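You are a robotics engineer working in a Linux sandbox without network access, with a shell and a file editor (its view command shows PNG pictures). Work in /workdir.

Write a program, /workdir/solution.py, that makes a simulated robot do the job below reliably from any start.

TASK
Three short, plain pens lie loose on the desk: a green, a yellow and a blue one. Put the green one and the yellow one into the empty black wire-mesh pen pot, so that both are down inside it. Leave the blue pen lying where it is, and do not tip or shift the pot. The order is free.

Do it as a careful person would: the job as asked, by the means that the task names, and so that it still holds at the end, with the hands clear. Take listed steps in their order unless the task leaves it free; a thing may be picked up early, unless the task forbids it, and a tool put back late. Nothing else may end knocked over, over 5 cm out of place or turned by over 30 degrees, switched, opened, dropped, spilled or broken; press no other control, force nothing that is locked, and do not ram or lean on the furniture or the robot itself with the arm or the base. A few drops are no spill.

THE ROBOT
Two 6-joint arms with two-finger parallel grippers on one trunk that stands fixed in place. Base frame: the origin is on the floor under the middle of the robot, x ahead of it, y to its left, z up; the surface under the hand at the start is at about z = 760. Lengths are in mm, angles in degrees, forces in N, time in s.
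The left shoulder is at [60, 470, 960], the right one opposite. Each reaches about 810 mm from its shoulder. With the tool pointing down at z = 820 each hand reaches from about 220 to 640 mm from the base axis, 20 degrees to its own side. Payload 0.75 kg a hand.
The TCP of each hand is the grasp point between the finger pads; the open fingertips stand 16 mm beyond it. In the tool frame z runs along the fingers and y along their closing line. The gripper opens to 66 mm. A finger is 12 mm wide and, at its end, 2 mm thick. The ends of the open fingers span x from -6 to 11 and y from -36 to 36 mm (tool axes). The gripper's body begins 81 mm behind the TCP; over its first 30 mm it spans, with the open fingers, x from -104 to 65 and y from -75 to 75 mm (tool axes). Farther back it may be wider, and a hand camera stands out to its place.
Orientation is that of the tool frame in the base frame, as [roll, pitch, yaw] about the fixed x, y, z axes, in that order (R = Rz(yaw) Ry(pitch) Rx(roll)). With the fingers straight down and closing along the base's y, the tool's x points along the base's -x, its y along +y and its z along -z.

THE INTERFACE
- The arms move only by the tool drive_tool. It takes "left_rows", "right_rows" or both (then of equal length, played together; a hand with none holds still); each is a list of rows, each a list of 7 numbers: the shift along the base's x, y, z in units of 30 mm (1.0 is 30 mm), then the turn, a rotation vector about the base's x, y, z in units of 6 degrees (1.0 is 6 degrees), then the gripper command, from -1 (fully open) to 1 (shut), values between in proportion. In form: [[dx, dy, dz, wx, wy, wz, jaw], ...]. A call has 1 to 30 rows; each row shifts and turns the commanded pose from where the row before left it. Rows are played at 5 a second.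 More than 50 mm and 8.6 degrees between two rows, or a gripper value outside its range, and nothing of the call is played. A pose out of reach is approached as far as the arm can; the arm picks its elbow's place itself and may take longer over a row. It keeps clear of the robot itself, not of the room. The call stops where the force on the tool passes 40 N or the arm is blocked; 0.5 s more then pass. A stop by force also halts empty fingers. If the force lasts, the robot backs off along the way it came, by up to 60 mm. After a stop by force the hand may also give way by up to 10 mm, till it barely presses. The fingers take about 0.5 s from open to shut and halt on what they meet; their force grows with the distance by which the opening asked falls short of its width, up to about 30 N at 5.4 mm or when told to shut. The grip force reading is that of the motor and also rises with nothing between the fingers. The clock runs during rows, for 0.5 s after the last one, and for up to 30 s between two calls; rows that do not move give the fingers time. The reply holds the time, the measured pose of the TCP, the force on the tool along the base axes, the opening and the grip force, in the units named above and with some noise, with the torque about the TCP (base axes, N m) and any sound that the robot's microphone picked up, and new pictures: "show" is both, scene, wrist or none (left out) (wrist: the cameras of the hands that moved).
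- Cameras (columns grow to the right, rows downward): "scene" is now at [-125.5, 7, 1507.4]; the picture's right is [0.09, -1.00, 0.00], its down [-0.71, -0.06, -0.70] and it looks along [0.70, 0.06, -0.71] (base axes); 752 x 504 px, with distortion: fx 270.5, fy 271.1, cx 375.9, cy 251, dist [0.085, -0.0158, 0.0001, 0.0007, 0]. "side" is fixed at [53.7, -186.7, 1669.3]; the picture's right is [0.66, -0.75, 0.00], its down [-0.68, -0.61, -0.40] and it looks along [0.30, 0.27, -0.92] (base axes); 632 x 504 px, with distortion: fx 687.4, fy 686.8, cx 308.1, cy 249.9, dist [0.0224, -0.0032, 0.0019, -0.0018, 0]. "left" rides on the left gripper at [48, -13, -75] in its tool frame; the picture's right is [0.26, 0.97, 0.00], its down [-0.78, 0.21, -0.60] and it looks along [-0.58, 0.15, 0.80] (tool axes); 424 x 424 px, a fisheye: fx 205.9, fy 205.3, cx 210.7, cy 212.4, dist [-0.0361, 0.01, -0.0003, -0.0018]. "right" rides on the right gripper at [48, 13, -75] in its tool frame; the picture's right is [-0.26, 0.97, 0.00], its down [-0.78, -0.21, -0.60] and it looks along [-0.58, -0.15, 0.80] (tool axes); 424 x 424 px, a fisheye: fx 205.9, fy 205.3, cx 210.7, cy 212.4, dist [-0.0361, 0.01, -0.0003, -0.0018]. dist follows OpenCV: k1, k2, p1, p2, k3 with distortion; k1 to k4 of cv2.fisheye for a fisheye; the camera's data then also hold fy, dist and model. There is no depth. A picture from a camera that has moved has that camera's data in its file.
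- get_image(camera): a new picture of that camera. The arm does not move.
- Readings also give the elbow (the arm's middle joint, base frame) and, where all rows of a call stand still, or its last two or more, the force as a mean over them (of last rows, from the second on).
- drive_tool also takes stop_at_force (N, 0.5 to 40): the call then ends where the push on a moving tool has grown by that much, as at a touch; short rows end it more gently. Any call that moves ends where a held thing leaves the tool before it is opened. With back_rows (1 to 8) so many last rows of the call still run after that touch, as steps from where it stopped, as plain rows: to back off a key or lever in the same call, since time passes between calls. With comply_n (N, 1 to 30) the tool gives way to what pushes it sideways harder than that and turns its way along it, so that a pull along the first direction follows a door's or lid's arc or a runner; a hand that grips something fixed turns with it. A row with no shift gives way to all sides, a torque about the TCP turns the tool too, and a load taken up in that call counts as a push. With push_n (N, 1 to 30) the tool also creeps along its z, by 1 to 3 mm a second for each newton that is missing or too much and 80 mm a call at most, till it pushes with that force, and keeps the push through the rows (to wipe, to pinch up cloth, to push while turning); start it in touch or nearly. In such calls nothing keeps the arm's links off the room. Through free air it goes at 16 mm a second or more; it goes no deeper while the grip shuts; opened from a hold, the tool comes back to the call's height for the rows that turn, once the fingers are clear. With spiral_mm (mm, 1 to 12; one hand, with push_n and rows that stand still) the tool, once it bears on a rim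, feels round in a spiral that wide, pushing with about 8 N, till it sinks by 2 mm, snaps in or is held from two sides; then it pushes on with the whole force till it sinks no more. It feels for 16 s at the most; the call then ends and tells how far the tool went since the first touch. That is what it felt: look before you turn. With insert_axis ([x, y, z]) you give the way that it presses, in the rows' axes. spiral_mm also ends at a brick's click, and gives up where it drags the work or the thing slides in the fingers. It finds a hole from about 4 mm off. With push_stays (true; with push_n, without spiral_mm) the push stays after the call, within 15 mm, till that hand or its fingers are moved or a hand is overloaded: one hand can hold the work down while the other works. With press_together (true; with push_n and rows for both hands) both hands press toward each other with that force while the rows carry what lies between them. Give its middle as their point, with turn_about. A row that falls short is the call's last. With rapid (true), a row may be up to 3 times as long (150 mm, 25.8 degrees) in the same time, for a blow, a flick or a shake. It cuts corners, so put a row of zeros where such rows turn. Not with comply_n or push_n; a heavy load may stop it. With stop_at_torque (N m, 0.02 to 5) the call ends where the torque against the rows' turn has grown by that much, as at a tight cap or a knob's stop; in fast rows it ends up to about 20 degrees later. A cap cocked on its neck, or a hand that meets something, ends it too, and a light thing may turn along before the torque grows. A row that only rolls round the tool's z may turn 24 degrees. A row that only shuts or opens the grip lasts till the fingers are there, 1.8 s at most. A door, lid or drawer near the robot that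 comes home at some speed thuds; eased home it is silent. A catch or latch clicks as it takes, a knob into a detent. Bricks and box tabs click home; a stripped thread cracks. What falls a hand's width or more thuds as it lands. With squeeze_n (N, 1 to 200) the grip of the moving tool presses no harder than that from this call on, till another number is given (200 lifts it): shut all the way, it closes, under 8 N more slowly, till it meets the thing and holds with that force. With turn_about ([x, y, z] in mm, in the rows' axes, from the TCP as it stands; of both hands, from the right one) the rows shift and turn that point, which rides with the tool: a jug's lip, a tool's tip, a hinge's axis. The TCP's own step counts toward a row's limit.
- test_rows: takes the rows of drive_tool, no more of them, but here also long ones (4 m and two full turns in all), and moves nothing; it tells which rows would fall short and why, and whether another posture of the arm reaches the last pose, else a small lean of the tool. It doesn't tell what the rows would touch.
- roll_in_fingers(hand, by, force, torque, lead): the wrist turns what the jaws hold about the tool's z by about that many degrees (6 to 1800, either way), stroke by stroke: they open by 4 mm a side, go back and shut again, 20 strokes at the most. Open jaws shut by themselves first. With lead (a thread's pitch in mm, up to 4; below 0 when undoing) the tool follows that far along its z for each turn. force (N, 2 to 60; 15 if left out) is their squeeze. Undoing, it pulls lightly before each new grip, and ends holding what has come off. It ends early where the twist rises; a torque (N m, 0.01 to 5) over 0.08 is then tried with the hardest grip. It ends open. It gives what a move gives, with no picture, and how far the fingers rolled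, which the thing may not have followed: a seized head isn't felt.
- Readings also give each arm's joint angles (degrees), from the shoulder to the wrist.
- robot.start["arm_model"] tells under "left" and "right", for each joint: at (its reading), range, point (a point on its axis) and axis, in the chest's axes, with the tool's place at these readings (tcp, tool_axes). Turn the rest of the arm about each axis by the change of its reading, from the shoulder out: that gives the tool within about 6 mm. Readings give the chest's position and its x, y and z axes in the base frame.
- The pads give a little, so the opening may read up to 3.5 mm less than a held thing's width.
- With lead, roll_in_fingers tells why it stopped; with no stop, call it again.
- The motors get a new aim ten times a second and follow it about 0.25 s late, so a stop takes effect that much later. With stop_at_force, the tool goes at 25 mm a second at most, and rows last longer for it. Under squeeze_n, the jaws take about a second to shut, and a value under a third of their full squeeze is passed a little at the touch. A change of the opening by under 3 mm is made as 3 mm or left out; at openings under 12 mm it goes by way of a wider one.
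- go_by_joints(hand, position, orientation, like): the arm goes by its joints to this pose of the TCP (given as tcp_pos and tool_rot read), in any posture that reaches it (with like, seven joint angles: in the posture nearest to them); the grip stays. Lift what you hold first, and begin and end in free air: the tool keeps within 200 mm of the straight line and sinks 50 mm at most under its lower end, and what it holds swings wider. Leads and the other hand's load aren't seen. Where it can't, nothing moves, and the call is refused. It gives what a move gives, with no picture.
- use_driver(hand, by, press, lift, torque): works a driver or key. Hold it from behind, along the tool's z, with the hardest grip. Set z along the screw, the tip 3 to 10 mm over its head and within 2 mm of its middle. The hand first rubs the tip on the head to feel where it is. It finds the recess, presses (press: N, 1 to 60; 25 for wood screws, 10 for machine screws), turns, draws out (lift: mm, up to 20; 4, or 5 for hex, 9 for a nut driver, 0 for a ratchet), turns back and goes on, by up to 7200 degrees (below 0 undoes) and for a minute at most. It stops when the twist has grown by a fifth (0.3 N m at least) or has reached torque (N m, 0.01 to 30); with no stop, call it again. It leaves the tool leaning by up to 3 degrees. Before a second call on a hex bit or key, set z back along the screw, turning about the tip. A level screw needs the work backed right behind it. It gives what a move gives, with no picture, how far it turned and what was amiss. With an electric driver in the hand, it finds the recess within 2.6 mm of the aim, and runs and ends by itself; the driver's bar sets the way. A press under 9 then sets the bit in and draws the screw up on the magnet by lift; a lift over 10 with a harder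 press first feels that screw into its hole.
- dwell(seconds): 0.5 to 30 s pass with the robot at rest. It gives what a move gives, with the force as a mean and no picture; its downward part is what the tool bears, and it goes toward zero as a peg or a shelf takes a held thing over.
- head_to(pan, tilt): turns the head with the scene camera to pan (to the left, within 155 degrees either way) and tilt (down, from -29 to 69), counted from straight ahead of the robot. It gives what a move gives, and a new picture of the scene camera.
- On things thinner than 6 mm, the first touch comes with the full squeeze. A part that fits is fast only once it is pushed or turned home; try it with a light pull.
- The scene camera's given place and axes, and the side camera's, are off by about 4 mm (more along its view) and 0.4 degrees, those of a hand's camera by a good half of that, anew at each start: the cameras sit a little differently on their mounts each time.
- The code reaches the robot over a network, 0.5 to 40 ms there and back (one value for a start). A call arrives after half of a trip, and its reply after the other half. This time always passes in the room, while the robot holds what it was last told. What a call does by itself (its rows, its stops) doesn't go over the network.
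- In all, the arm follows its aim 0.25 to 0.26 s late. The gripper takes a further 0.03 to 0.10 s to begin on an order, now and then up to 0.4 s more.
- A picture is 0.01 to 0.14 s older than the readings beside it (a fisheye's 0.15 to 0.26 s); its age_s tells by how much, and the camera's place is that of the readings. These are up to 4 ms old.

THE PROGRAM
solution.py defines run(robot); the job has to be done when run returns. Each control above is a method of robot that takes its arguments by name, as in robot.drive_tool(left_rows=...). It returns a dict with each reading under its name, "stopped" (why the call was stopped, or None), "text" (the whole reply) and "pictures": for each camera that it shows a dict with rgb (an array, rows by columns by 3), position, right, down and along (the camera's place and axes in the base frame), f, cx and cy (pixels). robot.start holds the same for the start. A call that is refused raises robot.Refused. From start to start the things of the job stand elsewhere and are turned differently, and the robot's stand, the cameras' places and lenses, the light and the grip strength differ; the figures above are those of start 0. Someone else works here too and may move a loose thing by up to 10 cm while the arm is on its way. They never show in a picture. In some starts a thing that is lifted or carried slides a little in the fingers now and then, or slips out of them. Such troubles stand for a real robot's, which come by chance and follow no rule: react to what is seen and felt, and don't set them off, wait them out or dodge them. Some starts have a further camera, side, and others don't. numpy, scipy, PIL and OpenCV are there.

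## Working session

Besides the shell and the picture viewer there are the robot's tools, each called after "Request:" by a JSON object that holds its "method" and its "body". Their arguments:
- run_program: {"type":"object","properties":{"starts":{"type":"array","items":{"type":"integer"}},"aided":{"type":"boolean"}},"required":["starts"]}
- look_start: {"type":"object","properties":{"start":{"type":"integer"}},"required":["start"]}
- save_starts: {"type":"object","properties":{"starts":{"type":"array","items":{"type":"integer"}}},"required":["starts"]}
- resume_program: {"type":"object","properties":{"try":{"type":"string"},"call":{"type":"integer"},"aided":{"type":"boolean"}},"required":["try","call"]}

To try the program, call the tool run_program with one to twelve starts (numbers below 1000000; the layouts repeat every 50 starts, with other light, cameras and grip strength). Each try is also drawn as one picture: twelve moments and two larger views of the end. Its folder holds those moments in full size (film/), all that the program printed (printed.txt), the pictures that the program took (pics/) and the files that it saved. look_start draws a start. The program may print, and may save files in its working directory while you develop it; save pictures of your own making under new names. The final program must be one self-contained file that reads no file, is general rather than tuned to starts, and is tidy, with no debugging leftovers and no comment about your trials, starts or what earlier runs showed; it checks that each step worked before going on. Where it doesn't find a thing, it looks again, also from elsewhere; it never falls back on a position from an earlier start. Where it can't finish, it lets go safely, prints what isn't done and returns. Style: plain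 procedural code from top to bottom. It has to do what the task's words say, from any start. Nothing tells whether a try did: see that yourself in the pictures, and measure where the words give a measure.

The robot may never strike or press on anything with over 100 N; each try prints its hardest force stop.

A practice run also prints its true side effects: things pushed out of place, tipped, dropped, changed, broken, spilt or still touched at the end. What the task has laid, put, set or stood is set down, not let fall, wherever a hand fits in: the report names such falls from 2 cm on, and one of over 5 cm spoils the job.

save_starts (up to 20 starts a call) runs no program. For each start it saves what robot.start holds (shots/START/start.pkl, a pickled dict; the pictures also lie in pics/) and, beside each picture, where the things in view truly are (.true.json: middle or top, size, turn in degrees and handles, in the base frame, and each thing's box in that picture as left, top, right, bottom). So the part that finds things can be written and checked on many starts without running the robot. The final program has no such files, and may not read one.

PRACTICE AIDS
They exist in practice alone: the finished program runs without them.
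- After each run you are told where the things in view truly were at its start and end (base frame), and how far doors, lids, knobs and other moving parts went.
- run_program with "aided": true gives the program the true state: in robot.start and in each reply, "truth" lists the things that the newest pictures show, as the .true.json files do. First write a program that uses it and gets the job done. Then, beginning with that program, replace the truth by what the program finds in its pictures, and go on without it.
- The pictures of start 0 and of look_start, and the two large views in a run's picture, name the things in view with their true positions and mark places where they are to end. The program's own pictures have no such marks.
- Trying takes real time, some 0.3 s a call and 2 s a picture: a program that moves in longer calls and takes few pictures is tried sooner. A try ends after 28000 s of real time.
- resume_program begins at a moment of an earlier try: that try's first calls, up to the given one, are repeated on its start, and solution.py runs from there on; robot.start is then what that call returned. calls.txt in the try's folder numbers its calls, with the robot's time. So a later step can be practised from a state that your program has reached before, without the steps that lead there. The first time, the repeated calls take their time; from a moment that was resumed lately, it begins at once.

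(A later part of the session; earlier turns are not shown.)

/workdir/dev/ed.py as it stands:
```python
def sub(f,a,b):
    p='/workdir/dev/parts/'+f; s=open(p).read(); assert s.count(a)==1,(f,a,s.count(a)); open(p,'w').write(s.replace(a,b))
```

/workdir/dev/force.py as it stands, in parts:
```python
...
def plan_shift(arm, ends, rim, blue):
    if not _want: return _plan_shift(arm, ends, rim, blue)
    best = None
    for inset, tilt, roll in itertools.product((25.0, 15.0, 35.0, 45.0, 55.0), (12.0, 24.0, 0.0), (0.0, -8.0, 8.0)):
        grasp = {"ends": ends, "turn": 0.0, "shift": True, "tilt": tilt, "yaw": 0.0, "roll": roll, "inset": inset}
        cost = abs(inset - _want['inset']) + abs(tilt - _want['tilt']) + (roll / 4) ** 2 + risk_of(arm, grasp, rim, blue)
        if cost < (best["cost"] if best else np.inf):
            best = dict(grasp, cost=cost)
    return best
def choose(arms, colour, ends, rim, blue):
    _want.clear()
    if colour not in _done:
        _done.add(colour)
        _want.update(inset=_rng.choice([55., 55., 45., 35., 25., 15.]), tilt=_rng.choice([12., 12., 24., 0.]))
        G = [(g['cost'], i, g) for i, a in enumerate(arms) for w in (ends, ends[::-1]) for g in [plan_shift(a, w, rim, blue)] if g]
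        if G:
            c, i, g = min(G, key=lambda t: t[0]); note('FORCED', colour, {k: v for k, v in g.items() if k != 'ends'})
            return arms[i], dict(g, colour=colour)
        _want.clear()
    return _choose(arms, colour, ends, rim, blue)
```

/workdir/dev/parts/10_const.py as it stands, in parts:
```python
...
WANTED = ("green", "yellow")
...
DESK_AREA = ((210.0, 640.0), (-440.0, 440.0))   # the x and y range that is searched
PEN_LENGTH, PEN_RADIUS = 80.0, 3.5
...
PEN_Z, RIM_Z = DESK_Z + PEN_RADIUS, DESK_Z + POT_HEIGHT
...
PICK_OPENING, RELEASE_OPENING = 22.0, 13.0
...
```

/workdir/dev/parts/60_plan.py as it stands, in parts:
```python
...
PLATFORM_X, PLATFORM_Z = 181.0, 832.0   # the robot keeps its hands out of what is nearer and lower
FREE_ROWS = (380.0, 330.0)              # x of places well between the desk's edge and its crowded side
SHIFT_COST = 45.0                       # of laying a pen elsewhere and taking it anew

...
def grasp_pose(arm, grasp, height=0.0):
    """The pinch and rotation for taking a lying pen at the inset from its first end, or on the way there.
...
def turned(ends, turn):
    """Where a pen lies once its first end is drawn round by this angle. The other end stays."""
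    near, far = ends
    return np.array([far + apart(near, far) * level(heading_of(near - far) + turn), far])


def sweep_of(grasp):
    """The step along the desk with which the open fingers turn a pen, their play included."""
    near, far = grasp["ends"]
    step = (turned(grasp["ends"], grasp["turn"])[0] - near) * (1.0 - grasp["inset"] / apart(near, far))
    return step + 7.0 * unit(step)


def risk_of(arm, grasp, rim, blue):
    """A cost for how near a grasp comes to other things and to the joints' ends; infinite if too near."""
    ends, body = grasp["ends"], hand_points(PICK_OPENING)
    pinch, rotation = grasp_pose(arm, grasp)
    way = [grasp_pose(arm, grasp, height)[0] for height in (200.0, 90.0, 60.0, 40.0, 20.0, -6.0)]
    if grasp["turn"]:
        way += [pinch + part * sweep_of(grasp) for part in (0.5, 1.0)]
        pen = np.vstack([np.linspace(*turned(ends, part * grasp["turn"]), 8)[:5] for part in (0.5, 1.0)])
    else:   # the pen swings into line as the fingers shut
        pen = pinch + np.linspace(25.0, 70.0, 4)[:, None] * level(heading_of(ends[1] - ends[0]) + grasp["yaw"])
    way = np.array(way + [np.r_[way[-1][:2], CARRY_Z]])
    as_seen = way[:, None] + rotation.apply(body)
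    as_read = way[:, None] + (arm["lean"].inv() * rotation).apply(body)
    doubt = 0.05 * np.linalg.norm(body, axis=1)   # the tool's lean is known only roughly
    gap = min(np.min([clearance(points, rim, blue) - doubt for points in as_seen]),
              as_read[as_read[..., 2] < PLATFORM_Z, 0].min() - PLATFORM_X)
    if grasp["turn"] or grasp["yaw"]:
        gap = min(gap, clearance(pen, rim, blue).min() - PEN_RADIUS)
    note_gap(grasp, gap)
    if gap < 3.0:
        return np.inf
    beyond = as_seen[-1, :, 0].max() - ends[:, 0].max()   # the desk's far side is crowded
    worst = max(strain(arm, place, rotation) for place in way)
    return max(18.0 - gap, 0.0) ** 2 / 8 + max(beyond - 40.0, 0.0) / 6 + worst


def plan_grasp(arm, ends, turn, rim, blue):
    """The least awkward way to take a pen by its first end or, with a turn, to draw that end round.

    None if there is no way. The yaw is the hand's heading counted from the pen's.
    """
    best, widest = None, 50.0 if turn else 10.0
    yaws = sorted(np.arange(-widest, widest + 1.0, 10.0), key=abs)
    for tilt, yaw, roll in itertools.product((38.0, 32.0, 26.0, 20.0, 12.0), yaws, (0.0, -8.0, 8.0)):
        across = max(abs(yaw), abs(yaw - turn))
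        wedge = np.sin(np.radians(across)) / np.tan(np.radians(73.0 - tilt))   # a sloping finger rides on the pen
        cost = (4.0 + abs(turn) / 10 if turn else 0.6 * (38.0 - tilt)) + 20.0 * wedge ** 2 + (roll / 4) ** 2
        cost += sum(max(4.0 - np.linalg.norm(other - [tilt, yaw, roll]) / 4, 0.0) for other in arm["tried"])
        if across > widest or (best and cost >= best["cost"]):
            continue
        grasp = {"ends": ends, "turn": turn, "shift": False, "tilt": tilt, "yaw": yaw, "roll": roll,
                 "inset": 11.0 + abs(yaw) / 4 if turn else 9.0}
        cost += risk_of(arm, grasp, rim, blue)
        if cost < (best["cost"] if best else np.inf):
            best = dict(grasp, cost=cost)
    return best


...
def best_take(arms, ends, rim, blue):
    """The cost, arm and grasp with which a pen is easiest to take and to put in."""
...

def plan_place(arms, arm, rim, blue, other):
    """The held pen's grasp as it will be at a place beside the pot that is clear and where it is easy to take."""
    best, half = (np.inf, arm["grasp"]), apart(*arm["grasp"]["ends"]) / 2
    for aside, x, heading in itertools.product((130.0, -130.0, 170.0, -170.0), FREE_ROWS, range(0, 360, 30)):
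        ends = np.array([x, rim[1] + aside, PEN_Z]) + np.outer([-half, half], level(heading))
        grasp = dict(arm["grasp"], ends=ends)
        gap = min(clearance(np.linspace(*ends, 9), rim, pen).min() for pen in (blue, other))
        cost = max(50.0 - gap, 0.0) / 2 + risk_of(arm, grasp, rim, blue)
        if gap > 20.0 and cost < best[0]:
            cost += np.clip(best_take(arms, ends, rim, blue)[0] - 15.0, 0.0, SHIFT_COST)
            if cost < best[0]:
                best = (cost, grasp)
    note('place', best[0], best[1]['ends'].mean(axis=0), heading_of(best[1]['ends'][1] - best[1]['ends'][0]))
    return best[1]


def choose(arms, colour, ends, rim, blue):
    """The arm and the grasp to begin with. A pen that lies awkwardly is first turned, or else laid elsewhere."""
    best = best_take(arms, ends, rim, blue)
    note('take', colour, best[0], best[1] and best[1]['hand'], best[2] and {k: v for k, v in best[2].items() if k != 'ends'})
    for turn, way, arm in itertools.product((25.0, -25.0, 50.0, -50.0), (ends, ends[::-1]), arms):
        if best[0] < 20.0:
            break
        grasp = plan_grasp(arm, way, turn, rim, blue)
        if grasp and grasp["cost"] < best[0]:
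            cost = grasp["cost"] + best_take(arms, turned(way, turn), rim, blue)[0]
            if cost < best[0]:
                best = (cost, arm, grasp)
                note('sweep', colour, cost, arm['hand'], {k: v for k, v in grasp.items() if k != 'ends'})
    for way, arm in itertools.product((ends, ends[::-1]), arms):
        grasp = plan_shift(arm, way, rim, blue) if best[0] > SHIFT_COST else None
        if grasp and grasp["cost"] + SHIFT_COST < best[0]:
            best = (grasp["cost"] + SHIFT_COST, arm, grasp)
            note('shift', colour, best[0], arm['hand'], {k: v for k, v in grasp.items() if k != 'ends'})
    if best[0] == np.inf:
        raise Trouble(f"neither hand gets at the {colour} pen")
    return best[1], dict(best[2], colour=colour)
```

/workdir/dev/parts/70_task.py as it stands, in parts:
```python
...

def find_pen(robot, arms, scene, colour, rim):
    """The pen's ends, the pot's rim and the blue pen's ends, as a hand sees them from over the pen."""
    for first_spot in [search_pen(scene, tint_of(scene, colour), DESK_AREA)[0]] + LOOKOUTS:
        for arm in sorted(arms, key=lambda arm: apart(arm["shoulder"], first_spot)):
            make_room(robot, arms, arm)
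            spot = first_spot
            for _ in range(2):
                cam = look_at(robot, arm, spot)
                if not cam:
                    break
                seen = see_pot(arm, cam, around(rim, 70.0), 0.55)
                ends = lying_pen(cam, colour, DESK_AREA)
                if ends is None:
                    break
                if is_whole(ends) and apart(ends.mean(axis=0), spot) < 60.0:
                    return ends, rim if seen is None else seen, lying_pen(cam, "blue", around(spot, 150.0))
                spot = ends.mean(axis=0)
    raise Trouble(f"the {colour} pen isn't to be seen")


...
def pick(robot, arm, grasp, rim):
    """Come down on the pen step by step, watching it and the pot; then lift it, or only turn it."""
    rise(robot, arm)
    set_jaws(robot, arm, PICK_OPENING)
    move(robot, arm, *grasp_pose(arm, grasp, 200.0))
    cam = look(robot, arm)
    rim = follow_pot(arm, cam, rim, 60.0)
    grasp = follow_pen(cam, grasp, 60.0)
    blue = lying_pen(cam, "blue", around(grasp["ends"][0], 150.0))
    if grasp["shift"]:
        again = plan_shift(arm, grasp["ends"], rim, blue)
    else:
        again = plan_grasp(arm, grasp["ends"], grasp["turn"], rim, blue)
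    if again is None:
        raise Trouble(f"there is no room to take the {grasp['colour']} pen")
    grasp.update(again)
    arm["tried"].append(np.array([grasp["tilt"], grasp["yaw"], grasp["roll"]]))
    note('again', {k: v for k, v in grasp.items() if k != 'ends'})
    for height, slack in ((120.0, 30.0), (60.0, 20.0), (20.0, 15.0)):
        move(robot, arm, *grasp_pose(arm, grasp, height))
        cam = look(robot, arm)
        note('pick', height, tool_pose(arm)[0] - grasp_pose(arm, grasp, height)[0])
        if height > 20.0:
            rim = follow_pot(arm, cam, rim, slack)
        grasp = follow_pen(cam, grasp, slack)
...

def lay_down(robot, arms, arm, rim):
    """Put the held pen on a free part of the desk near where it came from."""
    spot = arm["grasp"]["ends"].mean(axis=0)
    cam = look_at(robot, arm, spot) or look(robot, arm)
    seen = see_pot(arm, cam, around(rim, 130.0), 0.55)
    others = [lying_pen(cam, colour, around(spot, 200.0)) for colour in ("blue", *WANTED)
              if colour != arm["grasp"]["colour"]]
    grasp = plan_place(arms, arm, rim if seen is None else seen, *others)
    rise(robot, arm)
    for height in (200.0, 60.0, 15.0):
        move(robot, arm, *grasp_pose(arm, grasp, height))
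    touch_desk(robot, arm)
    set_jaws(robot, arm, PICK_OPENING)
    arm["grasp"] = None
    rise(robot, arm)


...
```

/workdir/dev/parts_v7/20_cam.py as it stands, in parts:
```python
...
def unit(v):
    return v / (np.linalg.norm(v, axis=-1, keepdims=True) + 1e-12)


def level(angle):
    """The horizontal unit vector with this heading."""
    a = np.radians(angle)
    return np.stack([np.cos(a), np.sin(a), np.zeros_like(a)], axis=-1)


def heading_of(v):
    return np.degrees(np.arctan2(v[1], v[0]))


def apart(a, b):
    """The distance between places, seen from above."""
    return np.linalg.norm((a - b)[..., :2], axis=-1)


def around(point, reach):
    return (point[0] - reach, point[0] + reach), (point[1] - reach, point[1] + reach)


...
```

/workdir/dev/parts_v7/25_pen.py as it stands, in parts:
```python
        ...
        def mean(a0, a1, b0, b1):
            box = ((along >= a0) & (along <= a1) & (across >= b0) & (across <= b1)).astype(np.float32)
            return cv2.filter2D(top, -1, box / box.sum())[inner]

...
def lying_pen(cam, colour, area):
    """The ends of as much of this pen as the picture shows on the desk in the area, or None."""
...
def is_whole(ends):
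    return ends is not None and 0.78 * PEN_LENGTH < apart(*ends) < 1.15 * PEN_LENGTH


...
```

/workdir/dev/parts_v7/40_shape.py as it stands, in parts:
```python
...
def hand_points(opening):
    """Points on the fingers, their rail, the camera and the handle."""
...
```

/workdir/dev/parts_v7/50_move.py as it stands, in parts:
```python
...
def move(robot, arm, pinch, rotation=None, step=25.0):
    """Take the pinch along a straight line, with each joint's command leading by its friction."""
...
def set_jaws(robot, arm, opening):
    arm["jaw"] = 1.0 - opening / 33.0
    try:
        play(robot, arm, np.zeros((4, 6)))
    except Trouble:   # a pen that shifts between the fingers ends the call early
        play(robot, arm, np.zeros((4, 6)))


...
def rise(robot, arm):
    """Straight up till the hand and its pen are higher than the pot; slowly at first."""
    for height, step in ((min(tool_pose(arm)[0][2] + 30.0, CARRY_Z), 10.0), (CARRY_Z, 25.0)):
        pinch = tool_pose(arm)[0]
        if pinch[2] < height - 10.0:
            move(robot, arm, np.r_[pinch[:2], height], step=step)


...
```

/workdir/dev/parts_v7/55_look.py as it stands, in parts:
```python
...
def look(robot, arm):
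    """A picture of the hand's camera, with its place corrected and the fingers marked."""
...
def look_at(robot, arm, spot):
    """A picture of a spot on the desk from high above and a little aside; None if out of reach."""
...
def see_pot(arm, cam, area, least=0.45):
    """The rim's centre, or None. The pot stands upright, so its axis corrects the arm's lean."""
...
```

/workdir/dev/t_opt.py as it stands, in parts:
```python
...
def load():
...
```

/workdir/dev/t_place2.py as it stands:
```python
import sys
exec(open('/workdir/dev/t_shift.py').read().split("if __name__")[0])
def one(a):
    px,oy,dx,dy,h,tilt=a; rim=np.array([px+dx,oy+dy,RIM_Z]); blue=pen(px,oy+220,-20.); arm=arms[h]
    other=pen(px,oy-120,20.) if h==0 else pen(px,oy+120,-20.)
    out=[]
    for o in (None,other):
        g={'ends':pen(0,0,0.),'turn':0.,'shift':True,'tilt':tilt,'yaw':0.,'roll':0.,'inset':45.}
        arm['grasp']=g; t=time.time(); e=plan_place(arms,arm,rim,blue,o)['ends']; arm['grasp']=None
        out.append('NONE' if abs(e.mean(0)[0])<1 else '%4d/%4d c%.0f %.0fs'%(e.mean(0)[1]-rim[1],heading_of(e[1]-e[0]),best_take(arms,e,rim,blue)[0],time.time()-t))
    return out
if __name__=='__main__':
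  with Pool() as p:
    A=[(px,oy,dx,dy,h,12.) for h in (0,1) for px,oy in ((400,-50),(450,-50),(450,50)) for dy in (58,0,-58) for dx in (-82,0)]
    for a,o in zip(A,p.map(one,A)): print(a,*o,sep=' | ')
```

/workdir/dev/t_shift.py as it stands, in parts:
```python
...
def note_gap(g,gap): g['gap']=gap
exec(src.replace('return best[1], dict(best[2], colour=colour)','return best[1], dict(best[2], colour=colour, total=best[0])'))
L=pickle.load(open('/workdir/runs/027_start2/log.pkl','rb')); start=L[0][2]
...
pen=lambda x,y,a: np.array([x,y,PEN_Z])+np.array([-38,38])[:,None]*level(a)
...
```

Request:
{"method": "save_starts", "body": {"starts": [20,21,22,23,24,25,26,27,28,29,30,31,32,33,34,35,36,37,38,39]}}

```text
shots/20: start.pkl, pics/000_scene.true.json, pics/000_right.true.json, pics/000_left.true.json, pics/000_side.true.json
shots/21: start.pkl, pics/000_scene.true.json, pics/000_right.true.json, pics/000_left.true.json, pics/000_side.true.json
shots/22: start.pkl, pics/000_scene.true.json, pics/000_right.true.json, pics/000_left.true.json, pics/000_side.true.json
shots/23: start.pkl, pics/000_scene.true.json, pics/000_right.true.json, pics/000_left.true.json, pics/000_side.true.json
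shots/24: start.pkl, pics/000_scene.true.json, pics/000_right.true.json, pics/000_left.true.json, pics/000_side.true.json
shots/25: start.pkl, pics/000_scene.true.json, pics/000_right.true.json, pics/000_left.true.json, pics/000_side.true.json
shots/26: start.pkl, pics/000_scene.true.json, pics/000_right.true.json, pics/000_left.true.json, pics/000_side.true.json
shots/27: start.pkl, pics/000_scene.true.json, pics/000_right.true.json, pics/000_left.true.json, pics/000_side.true.json
shots/28: start.pkl, pics/000_scene.true.json, pics/000_right.true.json, pics/000_left.true.json, pics/000_side.true.json
shots/29: start.pkl, pics/000_scene.true.json, pics/000_right.true.json, pics/000_left.true.json, pics/000_side.true.json
shots/30: start.pkl, pics/000_scene.true.json, pics/000_right.true.json, pics/000_left.true.json, pics/000_side.true.json
shots/31: start.pkl, pics/000_scene.true.json, pics/000_right.true.json, pics/000_left.true.json, pics/000_side.true.json
shots/32: start.pkl, pics/000_scene.true.json, pics/000_right.true.json, pics/000_left.true.json, pics/000_side.true.json
shots/33: start.pkl, pics/000_scene.true.json, pics/000_right.true.json, pics/000_left.true.json, pics/000_side.true.json
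shots/34: start.pkl, pics/000_scene.true.json, pics/000_right.true.json, pics/000_left.true.json, pics/000_side.true.json
shots/35: start.pkl, pics/000_scene.true.json, pics/000_right.true.json, pics/000_left.true.json, pics/000_side.true.json
shots/36: start.pkl, pics/000_scene.true.json, pics/000_right.true.json, pics/000_left.true.json, pics/000_side.true.json
shots/37: start.pkl, pics/000_scene.true.json, pics/000_right.true.json, pics/000_left.true.json, pics/000_side.true.json
shots/38: start.pkl, pics/000_scene.true.json, pics/000_right.true.json, pics/000_left.true.json, pics/000_side.true.json
shots/39: start.pkl, pics/000_scene.true.json, pics/000_right.true.json, pics/000_left.true.json, pics/000_side.true.json
```

Request:
{"method": "save_starts", "body": {"starts": [40,41,42,43,44,45,46,47,48,49]}}

```text
shots/40: start.pkl, pics/000_scene.true.json, pics/000_right.true.json, pics/000_left.true.json, pics/000_side.true.json
shots/41: start.pkl, pics/000_scene.true.json, pics/000_right.true.json, pics/000_left.true.json, pics/000_side.true.json
shots/42: start.pkl, pics/000_scene.true.json, pics/000_right.true.json, pics/000_left.true.json, pics/000_side.true.json
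shots/43: start.pkl, pics/000_scene.true.json, pics/000_right.true.json, pics/000_left.true.json, pics/000_side.true.json
shots/44: start.pkl, pics/000_scene.true.json, pics/000_right.true.json, pics/000_left.true.json, pics/000_side.true.json
shots/45: start.pkl, pics/000_scene.true.json, pics/000_right.true.json, pics/000_left.true.json, pics/000_side.true.json
shots/46: start.pkl, pics/000_scene.true.json, pics/000_right.true.json, pics/000_left.true.json, pics/000_side.true.json
shots/47: start.pkl, pics/000_scene.true.json, pics/000_right.true.json, pics/000_left.true.json, pics/000_side.true.json
shots/48: start.pkl, pics/000_scene.true.json, pics/000_right.true.json, pics/000_left.true.json, pics/000_side.true.json
shots/49: start.pkl, pics/000_scene.true.json, pics/000_right.true.json, pics/000_left.true.json, pics/000_side.true.json
```

```bash
cd /workdir && cat > dev/t_lay.py <<'E'
import sys,json
exec(open('/workdir/dev/t_shift.py').read().split("if __name__")[0])
def truth(s):
    t=json.load(open(f'/workdir/shots/{s}/pics/000_scene.true.json')); t=t if isinstance(t,list) else t.get('things',t)
    return {o['name']:np.array(o['centre'],float) for o in t if 'centre' in o}
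def one(a):
    s,col=a; T=truth(s); rim=np.r_[T['pen pot'][:2],RIM_Z]; blue=pen(*T['blue mini pen'][:2],-20.)
    e=pen(*T[col+' mini pen'][:2],20. if col=='green' else -20.)
    take=best_take(arms,e,rim,blue)[0]
    if take<20: return None
    arm,g=choose(arms,col,e,rim,blue)
    G=[(g_['cost'],g_['inset'],g_['tilt'],g_['roll'],g_['gap']) for a in arms for w in (e,e[::-1]) for g_ in [plan_shift(a,w,rim,blue)] if g_]
    return '%d %s take %.0f -> %s t%d y%d g%d total %.0f | shift %s'%(s,col,take,'S' if g['shift'] else 'T%d'%g['turn'],g['tilt'],g['yaw'],g['gap'],g['total'],np.round(min(G)) if G else None)
if __name__=='__main__':
  with Pool() as p:
    for o in p.map(one,[(s,c) for s in range(50) for c in WANTED]):
        if o: print(o)
E
OMP_NUM_THREADS=1 OPENBLAS_NUM_THREADS=1 timeout 570 python3 dev/t_lay.py
```

```text
2 yellow take inf -> T-25 t26 y-50 g16 total 35 | shift None
5 yellow take inf -> T-25 t32 y-30 g17 total 29 | shift None
13 green take inf -> T50 t20 y50 g18 total 27 | shift [18. 15.  0. -8. 17.]
17 green take inf -> T50 t26 y40 g15 total 28 | shift None
24 green take 42 -> T25 t12 y50 g22 total 21 | shift [ 8. 55.  0.  0. 19.]
25 yellow take 34 -> T0 t38 y-10 g4 total 34 | shift None
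26 green take 26 -> T-25 t20 y-10 g52 total 21 | shift [ 2. 15. 12.  0. 69.]
39 green take inf -> T25 t20 y50 g14 total 25 | shift None
41 green take 41 -> T50 t26 y40 g17 total 25 | shift None
45 green take 24 -> T50 t20 y40 g19 total 24 | shift [34. 15.  0. -8.  7.]
```

```bash
cd /workdir && cat > dev/t_blue.py <<'E'
import glob,json,numpy as np,sys
from PIL import Image
from multiprocessing import Pool
src=''.join(open(f).read() for f in sorted(glob.glob('/workdir/dev/parts/*.py')))
def note(*a): pass
exec(src)
def one(r):
    s=int(r.split('start')[-1])%50
    t=json.load(open(f'/workdir/shots/{s}/pics/000_scene.true.json')); t=t if isinstance(t,list) else t.get('things',t)
    b=np.array([o['centre'] for o in t if o['name']=='blue mini pen'][0],float)
    f=sorted(glob.glob(f'{r}/pics/*_scene.png'))[1]
    j=json.load(open(f[:-3]+'json')); cam={k:(np.array(v) if isinstance(v,list) else v) for k,v in j.items()}
    cam['rgb']=np.array(Image.open(f).convert('RGB'))
    e=lying_pen(cam,'blue',DESK_AREA)
    return '%d:None'%s if e is None else '%d:%.0f/%.0f/%.0f'%(s,apart(e.mean(0),b),apart(*e),(heading_of(e[1]-e[0])+20+90)%180-90)
if __name__=='__main__':
  with Pool() as p: print(*p.map(one,sorted(glob.glob('/workdir/runs/03[4-7]*')+glob.glob('/workdir/runs/044*'))))
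E
OMP_NUM_THREADS=1 python3 dev/t_blue.py
```

```text
0:13/76/1 1:6/79/1 3:4/78/2 4:4/78/1 6:4/76/1 7:13/77/0 8:6/79/1 9:22/80/2 10:9/77/1 11:12/80/1 20:6/81/1 21:7/78/1 22:4/79/1 23:8/79/1 24:5/80/1 25:9/79/1 26:8/75/1 27:10/78/1 28:13/77/1 29:8/77/1 30:10/79/1 31:7/78/1 32:5/78/0 33:4/77/2 34:9/77/1 35:8/80/1 36:7/77/0 37:6/79/1 38:4/79/1 39:4/80/1 40:1/80/0 41:3/78/0 42:5/79/1 43:3/80/1 44:8/76/1 45:3/77/0 46:8/77/1 47:4/78/1 48:7/78/2 49:7/79/1 2:5/79/1 5:10/76/1 17:9/77/0 25:10/80/1 27:12/78/0 32:13/77/1 39:5/78/0 41:6/79/1 42:17/81/2 47:10/79/0
```

```bash
cd /workdir && python3 - <<'E'
exec(open('dev/ed.py').read())
P='60_plan.py'
sub(P,'''FREE_ROWS = (380.0, 330.0)              # x of places well between the desk's edge and its crowded side
SHIFT_COST = 45.0 ''','''FREE_X = (290.0, 480.0)                 # the strip between the desk's edge and its crowded far side
SHIFT_COST = 22.0 ''')
sub(P,'''    return step + 7.0 * unit(step)
''','''    return step + (grasp["opening"] / 2 - PEN_RADIUS) * unit(step)


def new_grasp(ends, inset, tilt, roll, yaw=0.0, turn=0.0, shift=False):
    """A way to get at a lying pen: to put it in the pot, to turn it on the desk or to shift it elsewhere.

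    The yaw is the hand's heading counted from the pen's. A pen that lies across the fingers needs them wider.
    """
    return {"ends": ends, "inset": inset, "tilt": tilt, "roll": roll, "yaw": yaw, "turn": turn, "shift": shift,
            "opening": PICK_OPENING + 0.3 * max(abs(yaw) - 30.0, 0.0)}


def likeness(arm, tilt, yaw, roll):
    """A cost for being like the grasps that haven't worked."""
    return sum(max(4.0 - np.linalg.norm(other - [tilt, yaw, roll]) / 4, 0.0) for other in arm["tried"])
''')
sub(P,'''grasp["ends"], hand_points(PICK_OPENING)''','''grasp["ends"], hand_points(grasp["opening"])''')
sub(P,'''    """The least awkward way to take a pen by its first end or, with a turn, to draw that end round.

    None if there is no way. The yaw is the hand's heading counted from the pen's.
    """
    best, widest = None, 50.0 if turn else 10.0
''','''    """The least awkward way to take a pen by its first end or, with a turn, to draw that end round; or None."""
    if turn and turned(ends, turn)[0, 0] > max(ends[0, 0], FREE_X[1]):
        return None
    best, widest = None, 50.0 if turn else 10.0
''')
sub(P,'''        cost += sum(max(4.0 - np.linalg.norm(other - [tilt, yaw, roll]) / 4, 0.0) for other in arm["tried"])
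''','''        cost += likeness(arm, tilt, yaw, roll)
''')
sub(P,'''        grasp = {"ends": ends, "turn": turn, "shift": False, "tilt": tilt, "yaw": yaw, "roll": roll,
                 "inset": 11.0 + abs(yaw) / 4 if turn else 9.0}
''','''        grasp = new_grasp(ends, 11.0 + abs(yaw) / 4 if turn else 9.0, tilt, roll, yaw, turn)
''')
sub(P,'''        grasp = {"ends": ends, "turn": 0.0, "shift": True, "tilt": tilt, "yaw": 0.0, "roll": roll, "inset": inset}
        cost = inset / 10 + (roll / 4) ** 2 + risk_of(arm, grasp, rim, blue)
''','''        grasp = new_grasp(ends, inset, tilt, roll, shift=True)
        cost = inset / 10 + (roll / 4) ** 2 + likeness(arm, tilt, 0.0, roll) + risk_of(arm, grasp, rim, blue)
''')
sub(P,'''def plan_place(arms, arm, rim, blue, other):
    """The held pen's grasp as it will be at a place beside the pot that is clear and where it is easy to take."""
''','''def places_beside(arm, rim):
    """Where this arm may lay a pen down."""
    return np.array([[FREE_X[0] + ahead, rim[1] + arm["side"] * aside, PEN_Z]
                     for aside in (130.0, 170.0) for ahead in (90.0, 40.0)])


def plan_place(arms, arm, rim, blue, other):
    """The held pen's grasp as it will be where the pen lies clear of the others and is easy to take."""
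''')
sub(P,'''    for aside, x, heading in itertools.product((130.0, -130.0, 170.0, -170.0), FREE_ROWS, range(0, 360, 30)):
        ends = np.array([x, rim[1] + aside, PEN_Z]) + np.outer([-half, half], level(heading))
''','''    for place, heading in itertools.product(places_beside(arm, rim), range(0, 360, 30)):
        ends = place + np.outer([-half, half], level(heading))
''')
sub(P,'''- 15.0, 0.0, SHIFT_COST)''','''- 15.0, 0.0, 50.0)''')
sub(P,'''dict(best[2], colour=colour)''','''dict(best[2], colour=colour, blue=blue)''')
T='70_task.py'
sub(T,'''def find_pen(robot''','''def see_blue(cam, spot, blue):
    """The blue pen's ends as seen now near a spot; as seen before if it doesn't show whole there."""
    ends = lying_pen(cam, "blue", around(spot, 150.0))
    return ends if blue is None or is_whole(ends) else blue


def find_pen(robot''')
sub(T,'''    for first_spot in [search_pen''','''    blue = lying_pen(scene, "blue", DESK_AREA)
    for first_spot in [search_pen''')
sub(T,'''lying_pen(cam, "blue", around(spot, 150.0))
                spot =''','''see_blue(cam, spot, blue)
                spot =''')
sub(T,'''    set_jaws(robot, arm, PICK_OPENING)
    move(robot, arm, *grasp_pose(arm, grasp, 200.0))''','''    set_jaws(robot, arm, grasp["opening"])
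    move(robot, arm, *grasp_pose(arm, grasp, 200.0))''')
sub(T,'''    blue = lying_pen(cam, "blue", around(grasp["ends"][0], 150.0))
''','''    blue = see_blue(cam, grasp["ends"][0], grasp["blue"])
''')
sub(T,'''    grasp.update(again)
''','''    grasp.update(again, blue=blue)
    set_jaws(robot, arm, grasp["opening"])
''')
s=open('dev/parts/70_task.py').read()
a=s.index('def lay_down'); b=s.index('    rise(robot, arm)\n    for height in (200.0, 60.0, 15.0)')
s=s[:a]+'''def lay_down(robot, arms, arm, rim):
    """Put the held pen on a free part of the desk beside the pot."""
    spot = places_beside(arm, rim).mean(axis=0)
    cam = look_at(robot, arm, spot) or look(robot, arm)
    seen = see_pot(arm, cam, around(rim, 130.0), 0.55)
    other = lying_pen(cam, next(colour for colour in WANTED if colour != arm["grasp"]["colour"]), around(spot, 120.0))
    grasp = plan_place(arms, arm, rim if seen is None else seen, see_blue(cam, spot, arm["grasp"]["blue"]), other)
'''+s[b:]
open('dev/parts/70_task.py','w').write(s)
for p in ('dev/t_shift.py',):
    s=open(p).read().replace("dict(best[2], colour=colour)'","dict(best[2], colour=colour, blue=blue)'"); open(p,'w').write(s)
s=open('dev/force.py').read()
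s=s.replace('''{"ends": ends, "turn": 0.0, "shift": True, "tilt": tilt, "yaw": 0.0, "roll": roll, "inset": inset}''','new_grasp(ends, inset, tilt, roll, shift=True)').replace('dict(g, colour=colour)','dict(g, colour=colour, blue=blue)').replace('[55., 55., 45., 35., 25., 15.]','[55., 55., 45.]').replace('[12., 12., 24., 0.]','[12., 0., 24., 0.]')
open('dev/force.py','w').write(s)
s=open('dev/t_place2.py').read().replace("{'ends':pen(0,0,0.),'turn':0.,'shift':True,'tilt':tilt,'yaw':0.,'roll':0.,'inset':45.}","new_grasp(pen(0,0,0.),45.,tilt,0.,shift=True)"); open('dev/t_place2.py','w').write(s)
E
export OMP_NUM_THREADS=1 OPENBLAS_NUM_THREADS=1; timeout 570 sh -c 'python3 dev/t_lay.py; python3 dev/t_place2.py | grep -c NONE; python3 dev/t_place.py 1000 1080' | cut -c1-210
```

```text
2 yellow take inf -> T-25 t32 y-40 g15 total 36 | shift None
5 yellow take inf -> T-25 t32 y-30 g17 total 29 | shift None
13 green take inf -> T50 t20 y50 g18 total 27 | shift [18. 15.  0. -8. 17.]
17 green take inf -> T50 t26 y40 g15 total 28 | shift None
24 green take 42 -> T25 t12 y50 g22 total 21 | shift [ 8. 55.  0.  0. 19.]
25 yellow take 34 -> T0 t38 y-10 g4 total 34 | shift None
26 green take 26 -> T-25 t20 y-10 g52 total 21 | shift [ 2. 15. 12.  0. 69.]
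39 green take inf -> T25 t20 y50 g14 total 25 | shift None
41 green take 41 -> T50 t26 y40 g17 total 25 | shift None
45 green take 24 -> T50 t20 y40 g19 total 24 | shift [34. 15.  0. -8.  7.]
0
Counter({('ok', 1): 56, ('ok', 2): 14, ('ok', 3): 9, ('ok', 4): 1})
1006 pot [368. -24.] pen [ 383. -188.] 176 potgap 123 bluegap 395 rS:12/0/0 i15 g43 c23 -> [ 383. -188.]->[ 380. -194.] -3->59 2s -> r38/10/0 i9 g84 c10
1011 pot [347.  -1.] pen [ 350. -154.] 3 potgap 112 bluegap 358 rS:12/0/0 i15 g21 c23 -> [ 350. -154.]->[ 380. -171.] 2->59 4s -> r38/10/0 i9 g84 c10
1020 pot [431. -57.] pen [520.  43.] 86 potgap 67 bluegap 127 lT25:26/10/0 i13 g23 c33 -> lS:24/0/0 i15 g30 c23 -> [504.  41.]->[380. 113.] -68->29 2s -> r38/10/0 i9 g29 c10
1026 pot [367. -37.] pen [359. 105.] 149 potgap 85 bluegap 111 lS:12/0/0 i15 g40 c23 -> [359. 105.]->[380.  93.] -31->-30 2s -> l38/0/0 i9 g15 c13
1032 pot [386.  60.] pen [466. 152.] 82 potgap 53 bluegap 17 lS:0/0/0 i15 g20 c28 -> [466. 152.]->[330. 230.] -97->60 4s -> l38/0/0 i9 g13 c11
1041 pot [ 324. -102.] pen [343. 115.] 168 potgap 176 bluegap 62 lS:0/0/0 i15 g46 c23 -> [343. 115.]->[380.  68.] -11->-30 5s -> l38/0/0 i9 g15 c17
1065 pot [383.  91.] pen [463. 201.] 16 potgap 69 bluegap 44 lS:0/0/-8 i25 g19 c28 -> [463. 201.]->[330. 261.] 15->60 3s -> l38/0/0 i9 g10 c15
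1066 pot [373.  -7.] pen [367. 159.] 179 potgap 125 bluegap 100 lS:12/0/0 i15 g39 c23 -> [367. 159.]->[380. 123.] 0->-30 3s -> l38/0/0 i9 g15 c14
1070 pot [320. -37.] pen [361. 104.] 8 potgap 95 bluegap 101 lS:0/0/0 i15 g14 c24 -> [361. 104.]->[380.  93.] 8->-30 5s -> l38/0/0 i9 g15 c11
1076 pot [334.  41.] pen [413. 114.] 174 potgap 47 bluegap 92 lS:0/0/-8 i55 g12 c36 -> [413. 114.]->[330. 211.] -5->119 4s -> l38/-10/-8 i9 g25 c14
```

```bash
cd /workdir && python3 - <<'E'
exec(open('dev/ed.py').read())
sub('70_task.py','''    set_jaws(robot, arm, grasp["opening"])
    move(robot, arm, *grasp_pose(arm, grasp, 200.0))''','''    move(robot, arm, *grasp_pose(arm, grasp, 200.0))''')
E
cat > dev/rep.py <<'E'
import sys,glob,pickle,numpy as np,re
for run in sorted(sum([glob.glob(f'/workdir/runs/{a}*') for a in sys.argv[1:]],[]),key=lambda r:(r.split('/')[-1][:3],int(r.split('start')[-1]))):
    L=pickle.load(open(run+'/log.pkl','rb')); T0={};T={};ev=[];M={}
    for n,k,r in L:
        if n=='note':
            if k[0]=='TROUBLE': ev.append('!'+re.sub(r'stopped in row (\d+) \(\w+ hand\):',r'r\1',k[1])[:52].replace('the ',''))
            if k[0]=='again': g=k[1]; ev.append('[%s %s t%d y%d r%d i%d g%d]'%(g['colour'][0],'S' if g['shift'] else 'T%d'%g['turn'] if g['turn'] else '',g['tilt'],g['yaw'],g['roll'],g['inset'],min(g['gap'],99)))
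            if k[0]=='release': ev.append('rel%d/%d'%(k[1]['tilt'],k[1]['fall']))
            if k[0]=='swept': ev.append('dz%.0f'%k[1][2])
            if k[0]=='place': ev.append('at(%d,%d,%d)'%(*k[2][:2],k[3]))
            if 'Traceback' in str(k[0]): ev.append('CRASH')
            continue
        for t in r.get('truth') or []:
            if 'centre' in t: T[t['name']]=np.array(t['centre']); T0.setdefault(t['name'],T[t['name']])
    out=['%s %.0f'%(k,np.linalg.norm(T[k]-T0[k])) for k in T if np.linalg.norm(T[k]-T0[k])>0.9 and k not in('green mini pen','yellow mini pen')]
    if T: out+=[c[0]+('IN' if np.linalg.norm((T[c+' mini pen']-T['pen pot'])[:2])<34 and T[c+' mini pen'][2]<815 else '--OUT--') for c in('green','yellow')]
    print(run.split('/')[-1],*out,'|',' '.join(ev))
E
sh dev/build.sh && cat dev/force.py >> solution.py && python3 -m py_compile solution.py
```

```text
(no output)
```

Request:
{"method": "run_program", "body": {"starts": [27,3,24,8], "aided": true}}

```text
start 27: the program ran to its end; ended at 395 s after 203 calls; force stops 0; side effects: none; picture: runs/048_start27/film.png
truly, at the start (base frame, mm): green mini pen middle [450.0, -120.0, 763.0], turned -70.0 degrees; pen pot middle [430.0, 25.0, 809.0], turned -93.0 degrees; yellow mini pen middle [450.0, 120.0, 763.0], turned -110.0 degrees; blue mini pen middle [450.0, 220.0, 763.0], turned -110.0 degrees; paste brush middle [373.0, 400.0, 765.0], turned -90.0 degrees
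truly, at the end (base frame, mm): green mini pen middle [428.0, 24.0, 784.0], turned 48.0 degrees; pen pot middle [430.0, 25.0, 809.0], turned -93.0 degrees; yellow mini pen middle [421.0, 19.0, 787.0], turned 112.0 degrees; paste brush middle [373.0, 400.0, 765.0], turned -90.0 degrees; blue mini pen middle [450.0, 220.0, 763.0], turned -110.0 degrees; ink pad lid middle [584.0, 380.0, 775.0], turned to -0.0 degrees (shut 0.0, open 178.0); ink pad middle [584.0, 380.0, 767.0], turned -90.0 degrees; lemon print bag clip lever middle [627.0, -268.0, 781.0], turned to -0.0 degrees (shut 0.0, open 20.0); grey floral bag clip lever middle [619.0, -232.0, 781.0], turned to -0.0 degrees (shut 0.0, open 20.0); rubber stamp middle [600.0, 490.0, 799.0], turned -90.0 degrees; cream note card middle [590.0, 190.0, 761.0], turned -90.0 degrees; floral pocket mirror middle [591.0, -145.0, 765.0], turned -130.0 degrees; lilac crystal pen middle [655.0, -352.0, 774.0], turned 85.0 degrees; white pencil middle [675.0, -363.0, 774.0], turned 83.0 degrees; teal highlighter middle [679.0, -321.0, 776.0], turned 82.0 degrees; paper flower middle [640.0, 285.0, 760.0], turned -80.0 degrees
truly, parts that move: ink pad lid turns from 0 (shut) to 178 (open) degrees: -0 at the start, -0 to -0 on the way, -0 at the end; lemon print bag clip lever turns from 0 (shut) to 20 (open) degrees: -0 at the start, -0 to -0 on the way, -0 at the end; correction tape supply reel turns from 0 (shut) to 360 (open) degrees: -0 at the start, -0 to -0 on the way, -0 at the end; grey floral bag clip lever turns from 0 (shut) to 20 (open) degrees: -0 at the start, -0 to -0 on the way, -0 at the end; top left drawer cabinet drawer slides from 0 (shut) to 315 (open) mm: 0 at the start, 0 to 0 on the way, 0 at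 the end; blue pocket notebook cover turns from 0 (shut) to 175 (open) degrees: -0 at the start, -0 to -0 on the way, -0 at the end
Done: the green and the yellow pen are in the pot.

start 3: the program ran to its end; ended at 408 s after 208 calls; force stops 0; side effects: none; picture: runs/048_start3/film.png
truly, at the start (base frame, mm): green mini pen middle [400.0, -70.0, 763.0], turned -70.0 degrees; pen pot middle [328.0, 63.0, 809.0], turned -132.0 degrees; yellow mini pen middle [400.0, 170.0, 763.0], turned -110.0 degrees; blue mini pen middle [400.0, 270.0, 763.0], turned -110.0 degrees; cream note card middle [540.0, 240.0, 761.0], turned -90.0 degrees; order pad middle [585.0, 90.0, 764.0], turned -86.0 degrees; paste brush middle [323.0, 450.0, 765.0], turned -90.0 degrees; floral pocket mirror middle [541.0, -95.0, 765.0], turned -130.0 degrees; grey floral bag clip lever middle [570.0, -182.0, 781.0], turned to -0.0 degrees (shut 0.0, open 20.0); grey floral bag clip middle [572.0, -180.0, 775.0], turned -55.0 degrees; paper flower middle [590.0, 335.0, 760.0], turned -80.0 degrees; lemon print bag clip lever middle [577.0, -218.0, 781.0], turned to -0.0 degrees (shut 0.0, open 20.0); green note card middle [640.0, 240.0, 761.0], turned -90.0 degrees; ink pad lid middle [534.0, 430.0, 775.0], turned to -0.0 degrees (shut 0.0, open 178.0); lemon print bag clip middle [580.0, -217.0, 775.0], turned -69.0 degrees; ink pad middle [534.0, 430.0, 767.0], turned -90.0 degrees
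truly, at the end (base frame, mm): green mini pen middle [328.0, 63.0, 783.0], turned 132.0 degrees; pen pot middle [328.0, 63.0, 809.0], turned -132.0 degrees; yellow mini pen middle [322.0, 59.0, 786.0], turned 74.0 degrees; blue mini pen middle [400.0, 270.0, 763.0], turned -110.0 degrees; paste brush middle [323.0, 450.0, 765.0], turned -90.0 degrees; ink pad lid middle [534.0, 430.0, 775.0], turned to -0.0 degrees (shut 0.0, open 178.0); long marker cap middle [571.0, -318.0, 775.0], turned 83.0 degrees; ink pad middle [534.0, 430.0, 767.0], turned -90.0 degrees; cream note card middle [540.0, 240.0, 761.0], turned -90.0 degrees; lemon print bag clip lever middle [577.0, -218.0, 781.0], turned to -0.0 degrees (shut 0.0, open 20.0); lemon print bag clip middle [580.0, -217.0, 775.0], turned -69.0 degrees; grey floral bag clip lever middle [570.0, -182.0, 781.0], turned to -0.0 degrees (shut 0.0, open 20.0); paper flower middle [590.0, 335.0, 760.0], turned -80.0 degrees; grey floral bag clip middle [572.0, -180.0, 775.0], turned -55.0 degrees; lilac crystal pen middle [605.0, -302.0, 774.0], turned 85.0 degrees; white pencil middle [625.0, -313.0, 774.0], turned 83.0 degrees
truly, parts that move: grey floral bag clip lever turns from 0 (shut) to 20 (open) degrees: -0 at the start, -0 to -0 on the way, -0 at the end; lemon print bag clip lever turns from 0 (shut) to 20 (open) degrees: -0 at the start, -0 to -0 on the way, -0 at the end; ink pad lid turns from 0 (shut) to 178 (open) degrees: -0 at the start, -0 to -0 on the way, -0 at the end
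Done: the green and the yellow pen are in the pot.

start 24: the program ran to its end; ended at 400 s after 210 calls; force stops 0; side effects: none; picture: runs/048_start24/film.png
truly, at the start (base frame, mm): green mini pen middle [450.0, -170.0, 763.0], turned -70.0 degrees; pen pot middle [353.0, -76.0, 809.0], turned -37.0 degrees; yellow mini pen middle [450.0, 70.0, 763.0], turned -110.0 degrees; blue mini pen middle [450.0, 170.0, 763.0], turned -110.0 degrees; floral pocket mirror middle [591.0, -195.0, 765.0], turned -130.0 degrees; grey floral bag clip lever middle [620.0, -282.0, 781.0], turned to -0.0 degrees (shut 0.0, open 20.0); grey floral bag clip middle [622.0, -280.0, 775.0], turned -55.0 degrees; lemon print bag clip lever middle [627.0, -318.0, 781.0], turned to -0.0 degrees (shut 0.0, open 20.0); lemon print bag clip middle [630.0, -317.0, 775.0], turned -69.0 degrees; long marker cap middle [621.0, -418.0, 775.0], turned 83.0 degrees; yellow flower magnet middle [686.0, -276.0, 783.0], turned -90.0 degrees; paste brush middle [373.0, 350.0, 765.0], turned -90.0 degrees; pink flower magnet middle [688.0, -252.0, 783.0], turned -90.0 degrees; floral click pen middle [666.0, -356.0, 774.0], turned 85.0 degrees; teal highlighter middle [679.0, -370.0, 776.0], turned 82.0 degrees; cream note card middle [590.0, 140.0, 761.0], turned -90.0 degrees
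truly, at the end (base frame, mm): green mini pen middle [355.0, -76.0, 786.0], turned 9.0 degrees; pen pot middle [353.0, -76.0, 809.0], turned -37.0 degrees; yellow mini pen middle [346.0, -82.0, 786.0], turned 28.0 degrees; paste brush middle [373.0, 350.0, 765.0], turned -90.0 degrees; blue mini pen middle [450.0, 170.0, 763.0], turned -110.0 degrees; ink pad lid middle [584.0, 330.0, 775.0], turned to -0.0 degrees (shut 0.0, open 178.0); ink pad middle [584.0, 330.0, 767.0], turned -90.0 degrees; grey floral bag clip lever middle [620.0, -282.0, 781.0], turned to -0.0 degrees (shut 0.0, open 20.0); lemon print bag clip lever middle [627.0, -318.0, 781.0], turned to -0.0 degrees (shut 0.0, open 20.0); rubber stamp middle [600.0, 440.0, 799.0], turned -90.0 degrees; grey floral bag clip middle [622.0, -280.0, 775.0], turned -55.0 degrees; lemon print bag clip middle [630.0, -317.0, 775.0], turned -69.0 degrees; floral pocket mirror middle [591.0, -195.0, 765.0], turned -130.0 degrees; long marker cap middle [621.0, -418.0, 775.0], turned 83.0 degrees; lilac crystal pen middle [655.0, -402.0, 774.0], turned 85.0 degrees; cream note card middle [590.0, 140.0, 761.0], turned -90.0 degrees
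truly, parts that move: grey floral bag clip lever turns from 0 (shut) to 20 (open) degrees: -0 at the start, -0 to -0 on the way, -0 at the end; lemon print bag clip lever turns from 0 (shut) to 20 (open) degrees: -0 at the start, -0 to -0 on the way, -0 at the end; ink pad lid turns from 0 (shut) to 178 (open) degrees: -0 at the start, -0 to -0 on the way, -0 at the end; correction tape supply reel turns from 0 (shut) to 360 (open) degrees: -0 at the start, -0 to -0 on the way, -0 at the end; top left drawer cabinet drawer slides from 0 (shut) to 315 (open) mm: 0 at the start, 0 to 0 on the way, 0 at the end
Done: the green and the yellow pen are in the pot.

start 8: the program ran to its end; ended at 401 s after 206 calls; force stops 0; side effects: none; picture: runs/048_start8/film.png
truly, at the start (base frame, mm): green mini pen middle [400.0, -120.0, 763.0], turned -70.0 degrees; pen pot middle [387.0, 13.0, 809.0], turned -169.0 degrees; yellow mini pen middle [400.0, 120.0, 763.0], turned -110.0 degrees; blue mini pen middle [400.0, 220.0, 763.0], turned -110.0 degrees; cream note card middle [540.0, 190.0, 761.0], turned -90.0 degrees; paste brush middle [323.0, 400.0, 765.0], turned -90.0 degrees; order pad middle [585.0, 40.0, 764.0], turned -86.0 degrees; paper flower middle [590.0, 285.0, 760.0], turned -80.0 degrees; ink pad lid middle [534.0, 380.0, 775.0], turned to -0.0 degrees (shut 0.0, open 178.0); ink pad middle [534.0, 380.0, 767.0], turned -90.0 degrees; green note card middle [640.0, 190.0, 761.0], turned -90.0 degrees; floral pocket mirror middle [541.0, -145.0, 765.0], turned -130.0 degrees
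truly, at the end (base frame, mm): green mini pen middle [389.0, 13.0, 787.0], turned -46.0 degrees; pen pot middle [387.0, 13.0, 809.0], turned -169.0 degrees; yellow mini pen middle [379.0, 10.0, 786.0], turned 150.0 degrees; paste brush middle [323.0, 400.0, 765.0], turned -90.0 degrees; blue mini pen middle [400.0, 220.0, 763.0], turned -110.0 degrees; ink pad lid middle [534.0, 380.0, 775.0], turned to -0.0 degrees (shut 0.0, open 178.0); ink pad middle [534.0, 380.0, 767.0], turned -90.0 degrees; long marker cap middle [571.0, -368.0, 775.0], turned 83.0 degrees; lemon print bag clip lever middle [577.0, -268.0, 781.0], turned to -0.0 degrees (shut 0.0, open 20.0); grey floral bag clip lever middle [570.0, -232.0, 781.0], turned to -0.0 degrees (shut 0.0, open 20.0); lemon print bag clip middle [580.0, -267.0, 775.0], turned -69.0 degrees; rubber stamp middle [550.0, 490.0, 799.0], turned -90.0 degrees; cream note card middle [540.0, 190.0, 761.0], turned -90.0 degrees; lilac crystal pen middle [605.0, -352.0, 774.0], turned 85.0 degrees; paper flower middle [590.0, 285.0, 760.0], turned -80.0 degrees; floral pocket mirror middle [541.0, -145.0, 765.0], turned -130.0 degrees
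truly, parts that move: ink pad lid turns from 0 (shut) to 178 (open) degrees: -0 at the start, -0 to -0 on the way, -0 at the end; lemon print bag clip lever turns from 0 (shut) to 20 (open) degrees: -0 at the start, -0 to -0 on the way, -0 at the end; grey floral bag clip lever turns from 0 (shut) to 20 (open) degrees: -0 at the start, -0 to -0 on the way, -0 at the end; correction tape supply reel turns from 0 (shut) to 360 (open) degrees: -0 at the start, -0 to -0 on the way, -0 at the end
Done: the green and the yellow pen are in the pot.
```

```bash
cd /workdir && python3 dev/rep.py 046
```

```text
(no output)
```

```bash
cd /workdir && python3 dev/rep.py 048; python3 - <<'E'
import pickle,numpy as np,glob
# height of the pen at each lay-down, just before and after the fingers open
for run in sorted(glob.glob('/workdir/runs/04[58]*')):
    L=pickle.load(open(run+'/log.pkl','rb')); out=[]
    for i,(n,k,r) in enumerate(L):
        if n=='note' and k[0]=='again': col=k[1]['colour']
        if n=='note' and k[0]=='place':
            j=next(j for j in range(i,len(L)) if L[j][0]=='note' and L[j][1][0]=='   eased')
            t=[[t for t in L[m][2].get('truth') or [] if t['name']==col+' mini pen'] for m in (j-1,j+1,j+3) if L[m][0]!='note']
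            F=max(L[m][1][2][2] for m in range(i,j) if L[m][0]=='note' and L[m][1][0]=='   touch')
            out.append('%s aim %s %s F%.0f'%(col[0],k[2][:2].round(),[(x[0]['centre'],x[0].get('foot_top_z')) for x in t[:3:2] if x],F))
    print(run[-11:],*out,sep='\n    ')
E
```

```text
048_start3 gIN yIN | [g S t0 y0 r0 i55 g30] at(380,-75,30) [y S t12 y0 r-8 i55 g17] at(380,199,-60) [g  t38 y0 r0 i9 g23] rel20/10 [y  t32 y-10 r0 i9 g14] rel25/16
048_start8 gIN yIN | [g S t0 y0 r8 i55 g22] at(380,-165,-120) [y S t24 y0 r-8 i55 g6] at(330,153,-59) [g  t38 y10 r0 i9 g83] rel20/13 [y  t38 y-10 r-8 i9 g20] rel15/6
048_start24 gIN yIN | [g S t0 y0 r0 i45 g9] at(380,-210,-120) [y S t12 y0 r0 i55 g50] at(380,57,-30) [g  t38 y10 r0 i9 g59] rel15/11 [y  t38 y-10 r0 i9 g18] rel25/13
048_start27 gIN yIN | [g S t0 y0 r0 i55 g23] at(380,-112,-30) [y S t24 y0 r-8 i25 g9] at(380,161,29) [g  t38 y0 r0 i9 g23] rel15/7 [y  t38 y10 r0 i9 g17] rel20/10
/045_start0
    g aim [380. -95.] [([393.0, -107.0, 763.0], [759.0, 768.0]), ([393.0, -107.0, 763.0], [759.0, 768.0])] F11
045_start12
    g aim [ 380. -156.] [([384.0, -146.0, 763.0], [759.0, 767.0]), ([385.0, -145.0, 763.0], [759.0, 768.0])] F17
    y aim [380. 119.] [([380.0, 122.0, 763.0], [759.0, 768.0]), ([381.0, 122.0, 763.0], [759.0, 768.0])] F14
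045_start17
    y aim [380. 178.] [([380.0, 182.0, 764.0], [759.0, 769.0]), ([380.0, 182.0, 763.0], [759.0, 768.0])] F15
045_start25
    g aim [380. -86.] [([381.0, -80.0, 763.0], [759.0, 768.0]), ([381.0, -80.0, 763.0], [759.0, 768.0])] F16
048_start24
    g aim [ 380. -210.] [([384.0, -213.0, 764.0], [758.0, 769.0]), ([384.0, -213.0, 763.0], [759.0, 768.0])] F19
    y aim [380.  58.] [([384.0, 52.0, 764.0], [759.0, 768.0]), ([384.0, 52.0, 763.0], [759.0, 768.0])] F13
048_start27
    g aim [ 380. -112.] [([387.0, -117.0, 763.0], [758.0, 768.0]), ([387.0, -117.0, 763.0], [759.0, 768.0])] F15
    y aim [380. 162.] [([381.0, 157.0, 763.0], [759.0, 768.0]), ([381.0, 156.0, 763.0], [759.0, 768.0])] F14
/048_start3
    g aim [380. -76.] [([382.0, -71.0, 764.0], [759.0, 769.0]), ([382.0, -71.0, 763.0], [759.0, 768.0])] F13
    y aim [380. 200.] [([384.0, 196.0, 763.0], [759.0, 768.0]), ([384.0, 196.0, 763.0], [759.0, 768.0])] F16
/048_start8
    g aim [ 380. -165.] [([378.0, -162.0, 764.0], [758.0, 770.0]), ([379.0, -162.0, 763.0], [759.0, 768.0])] F13
    y aim [330. 154.] [([330.0, 148.0, 763.0], [759.0, 767.0]), ([330.0, 147.0, 763.0], [759.0, 768.0])] F13
```

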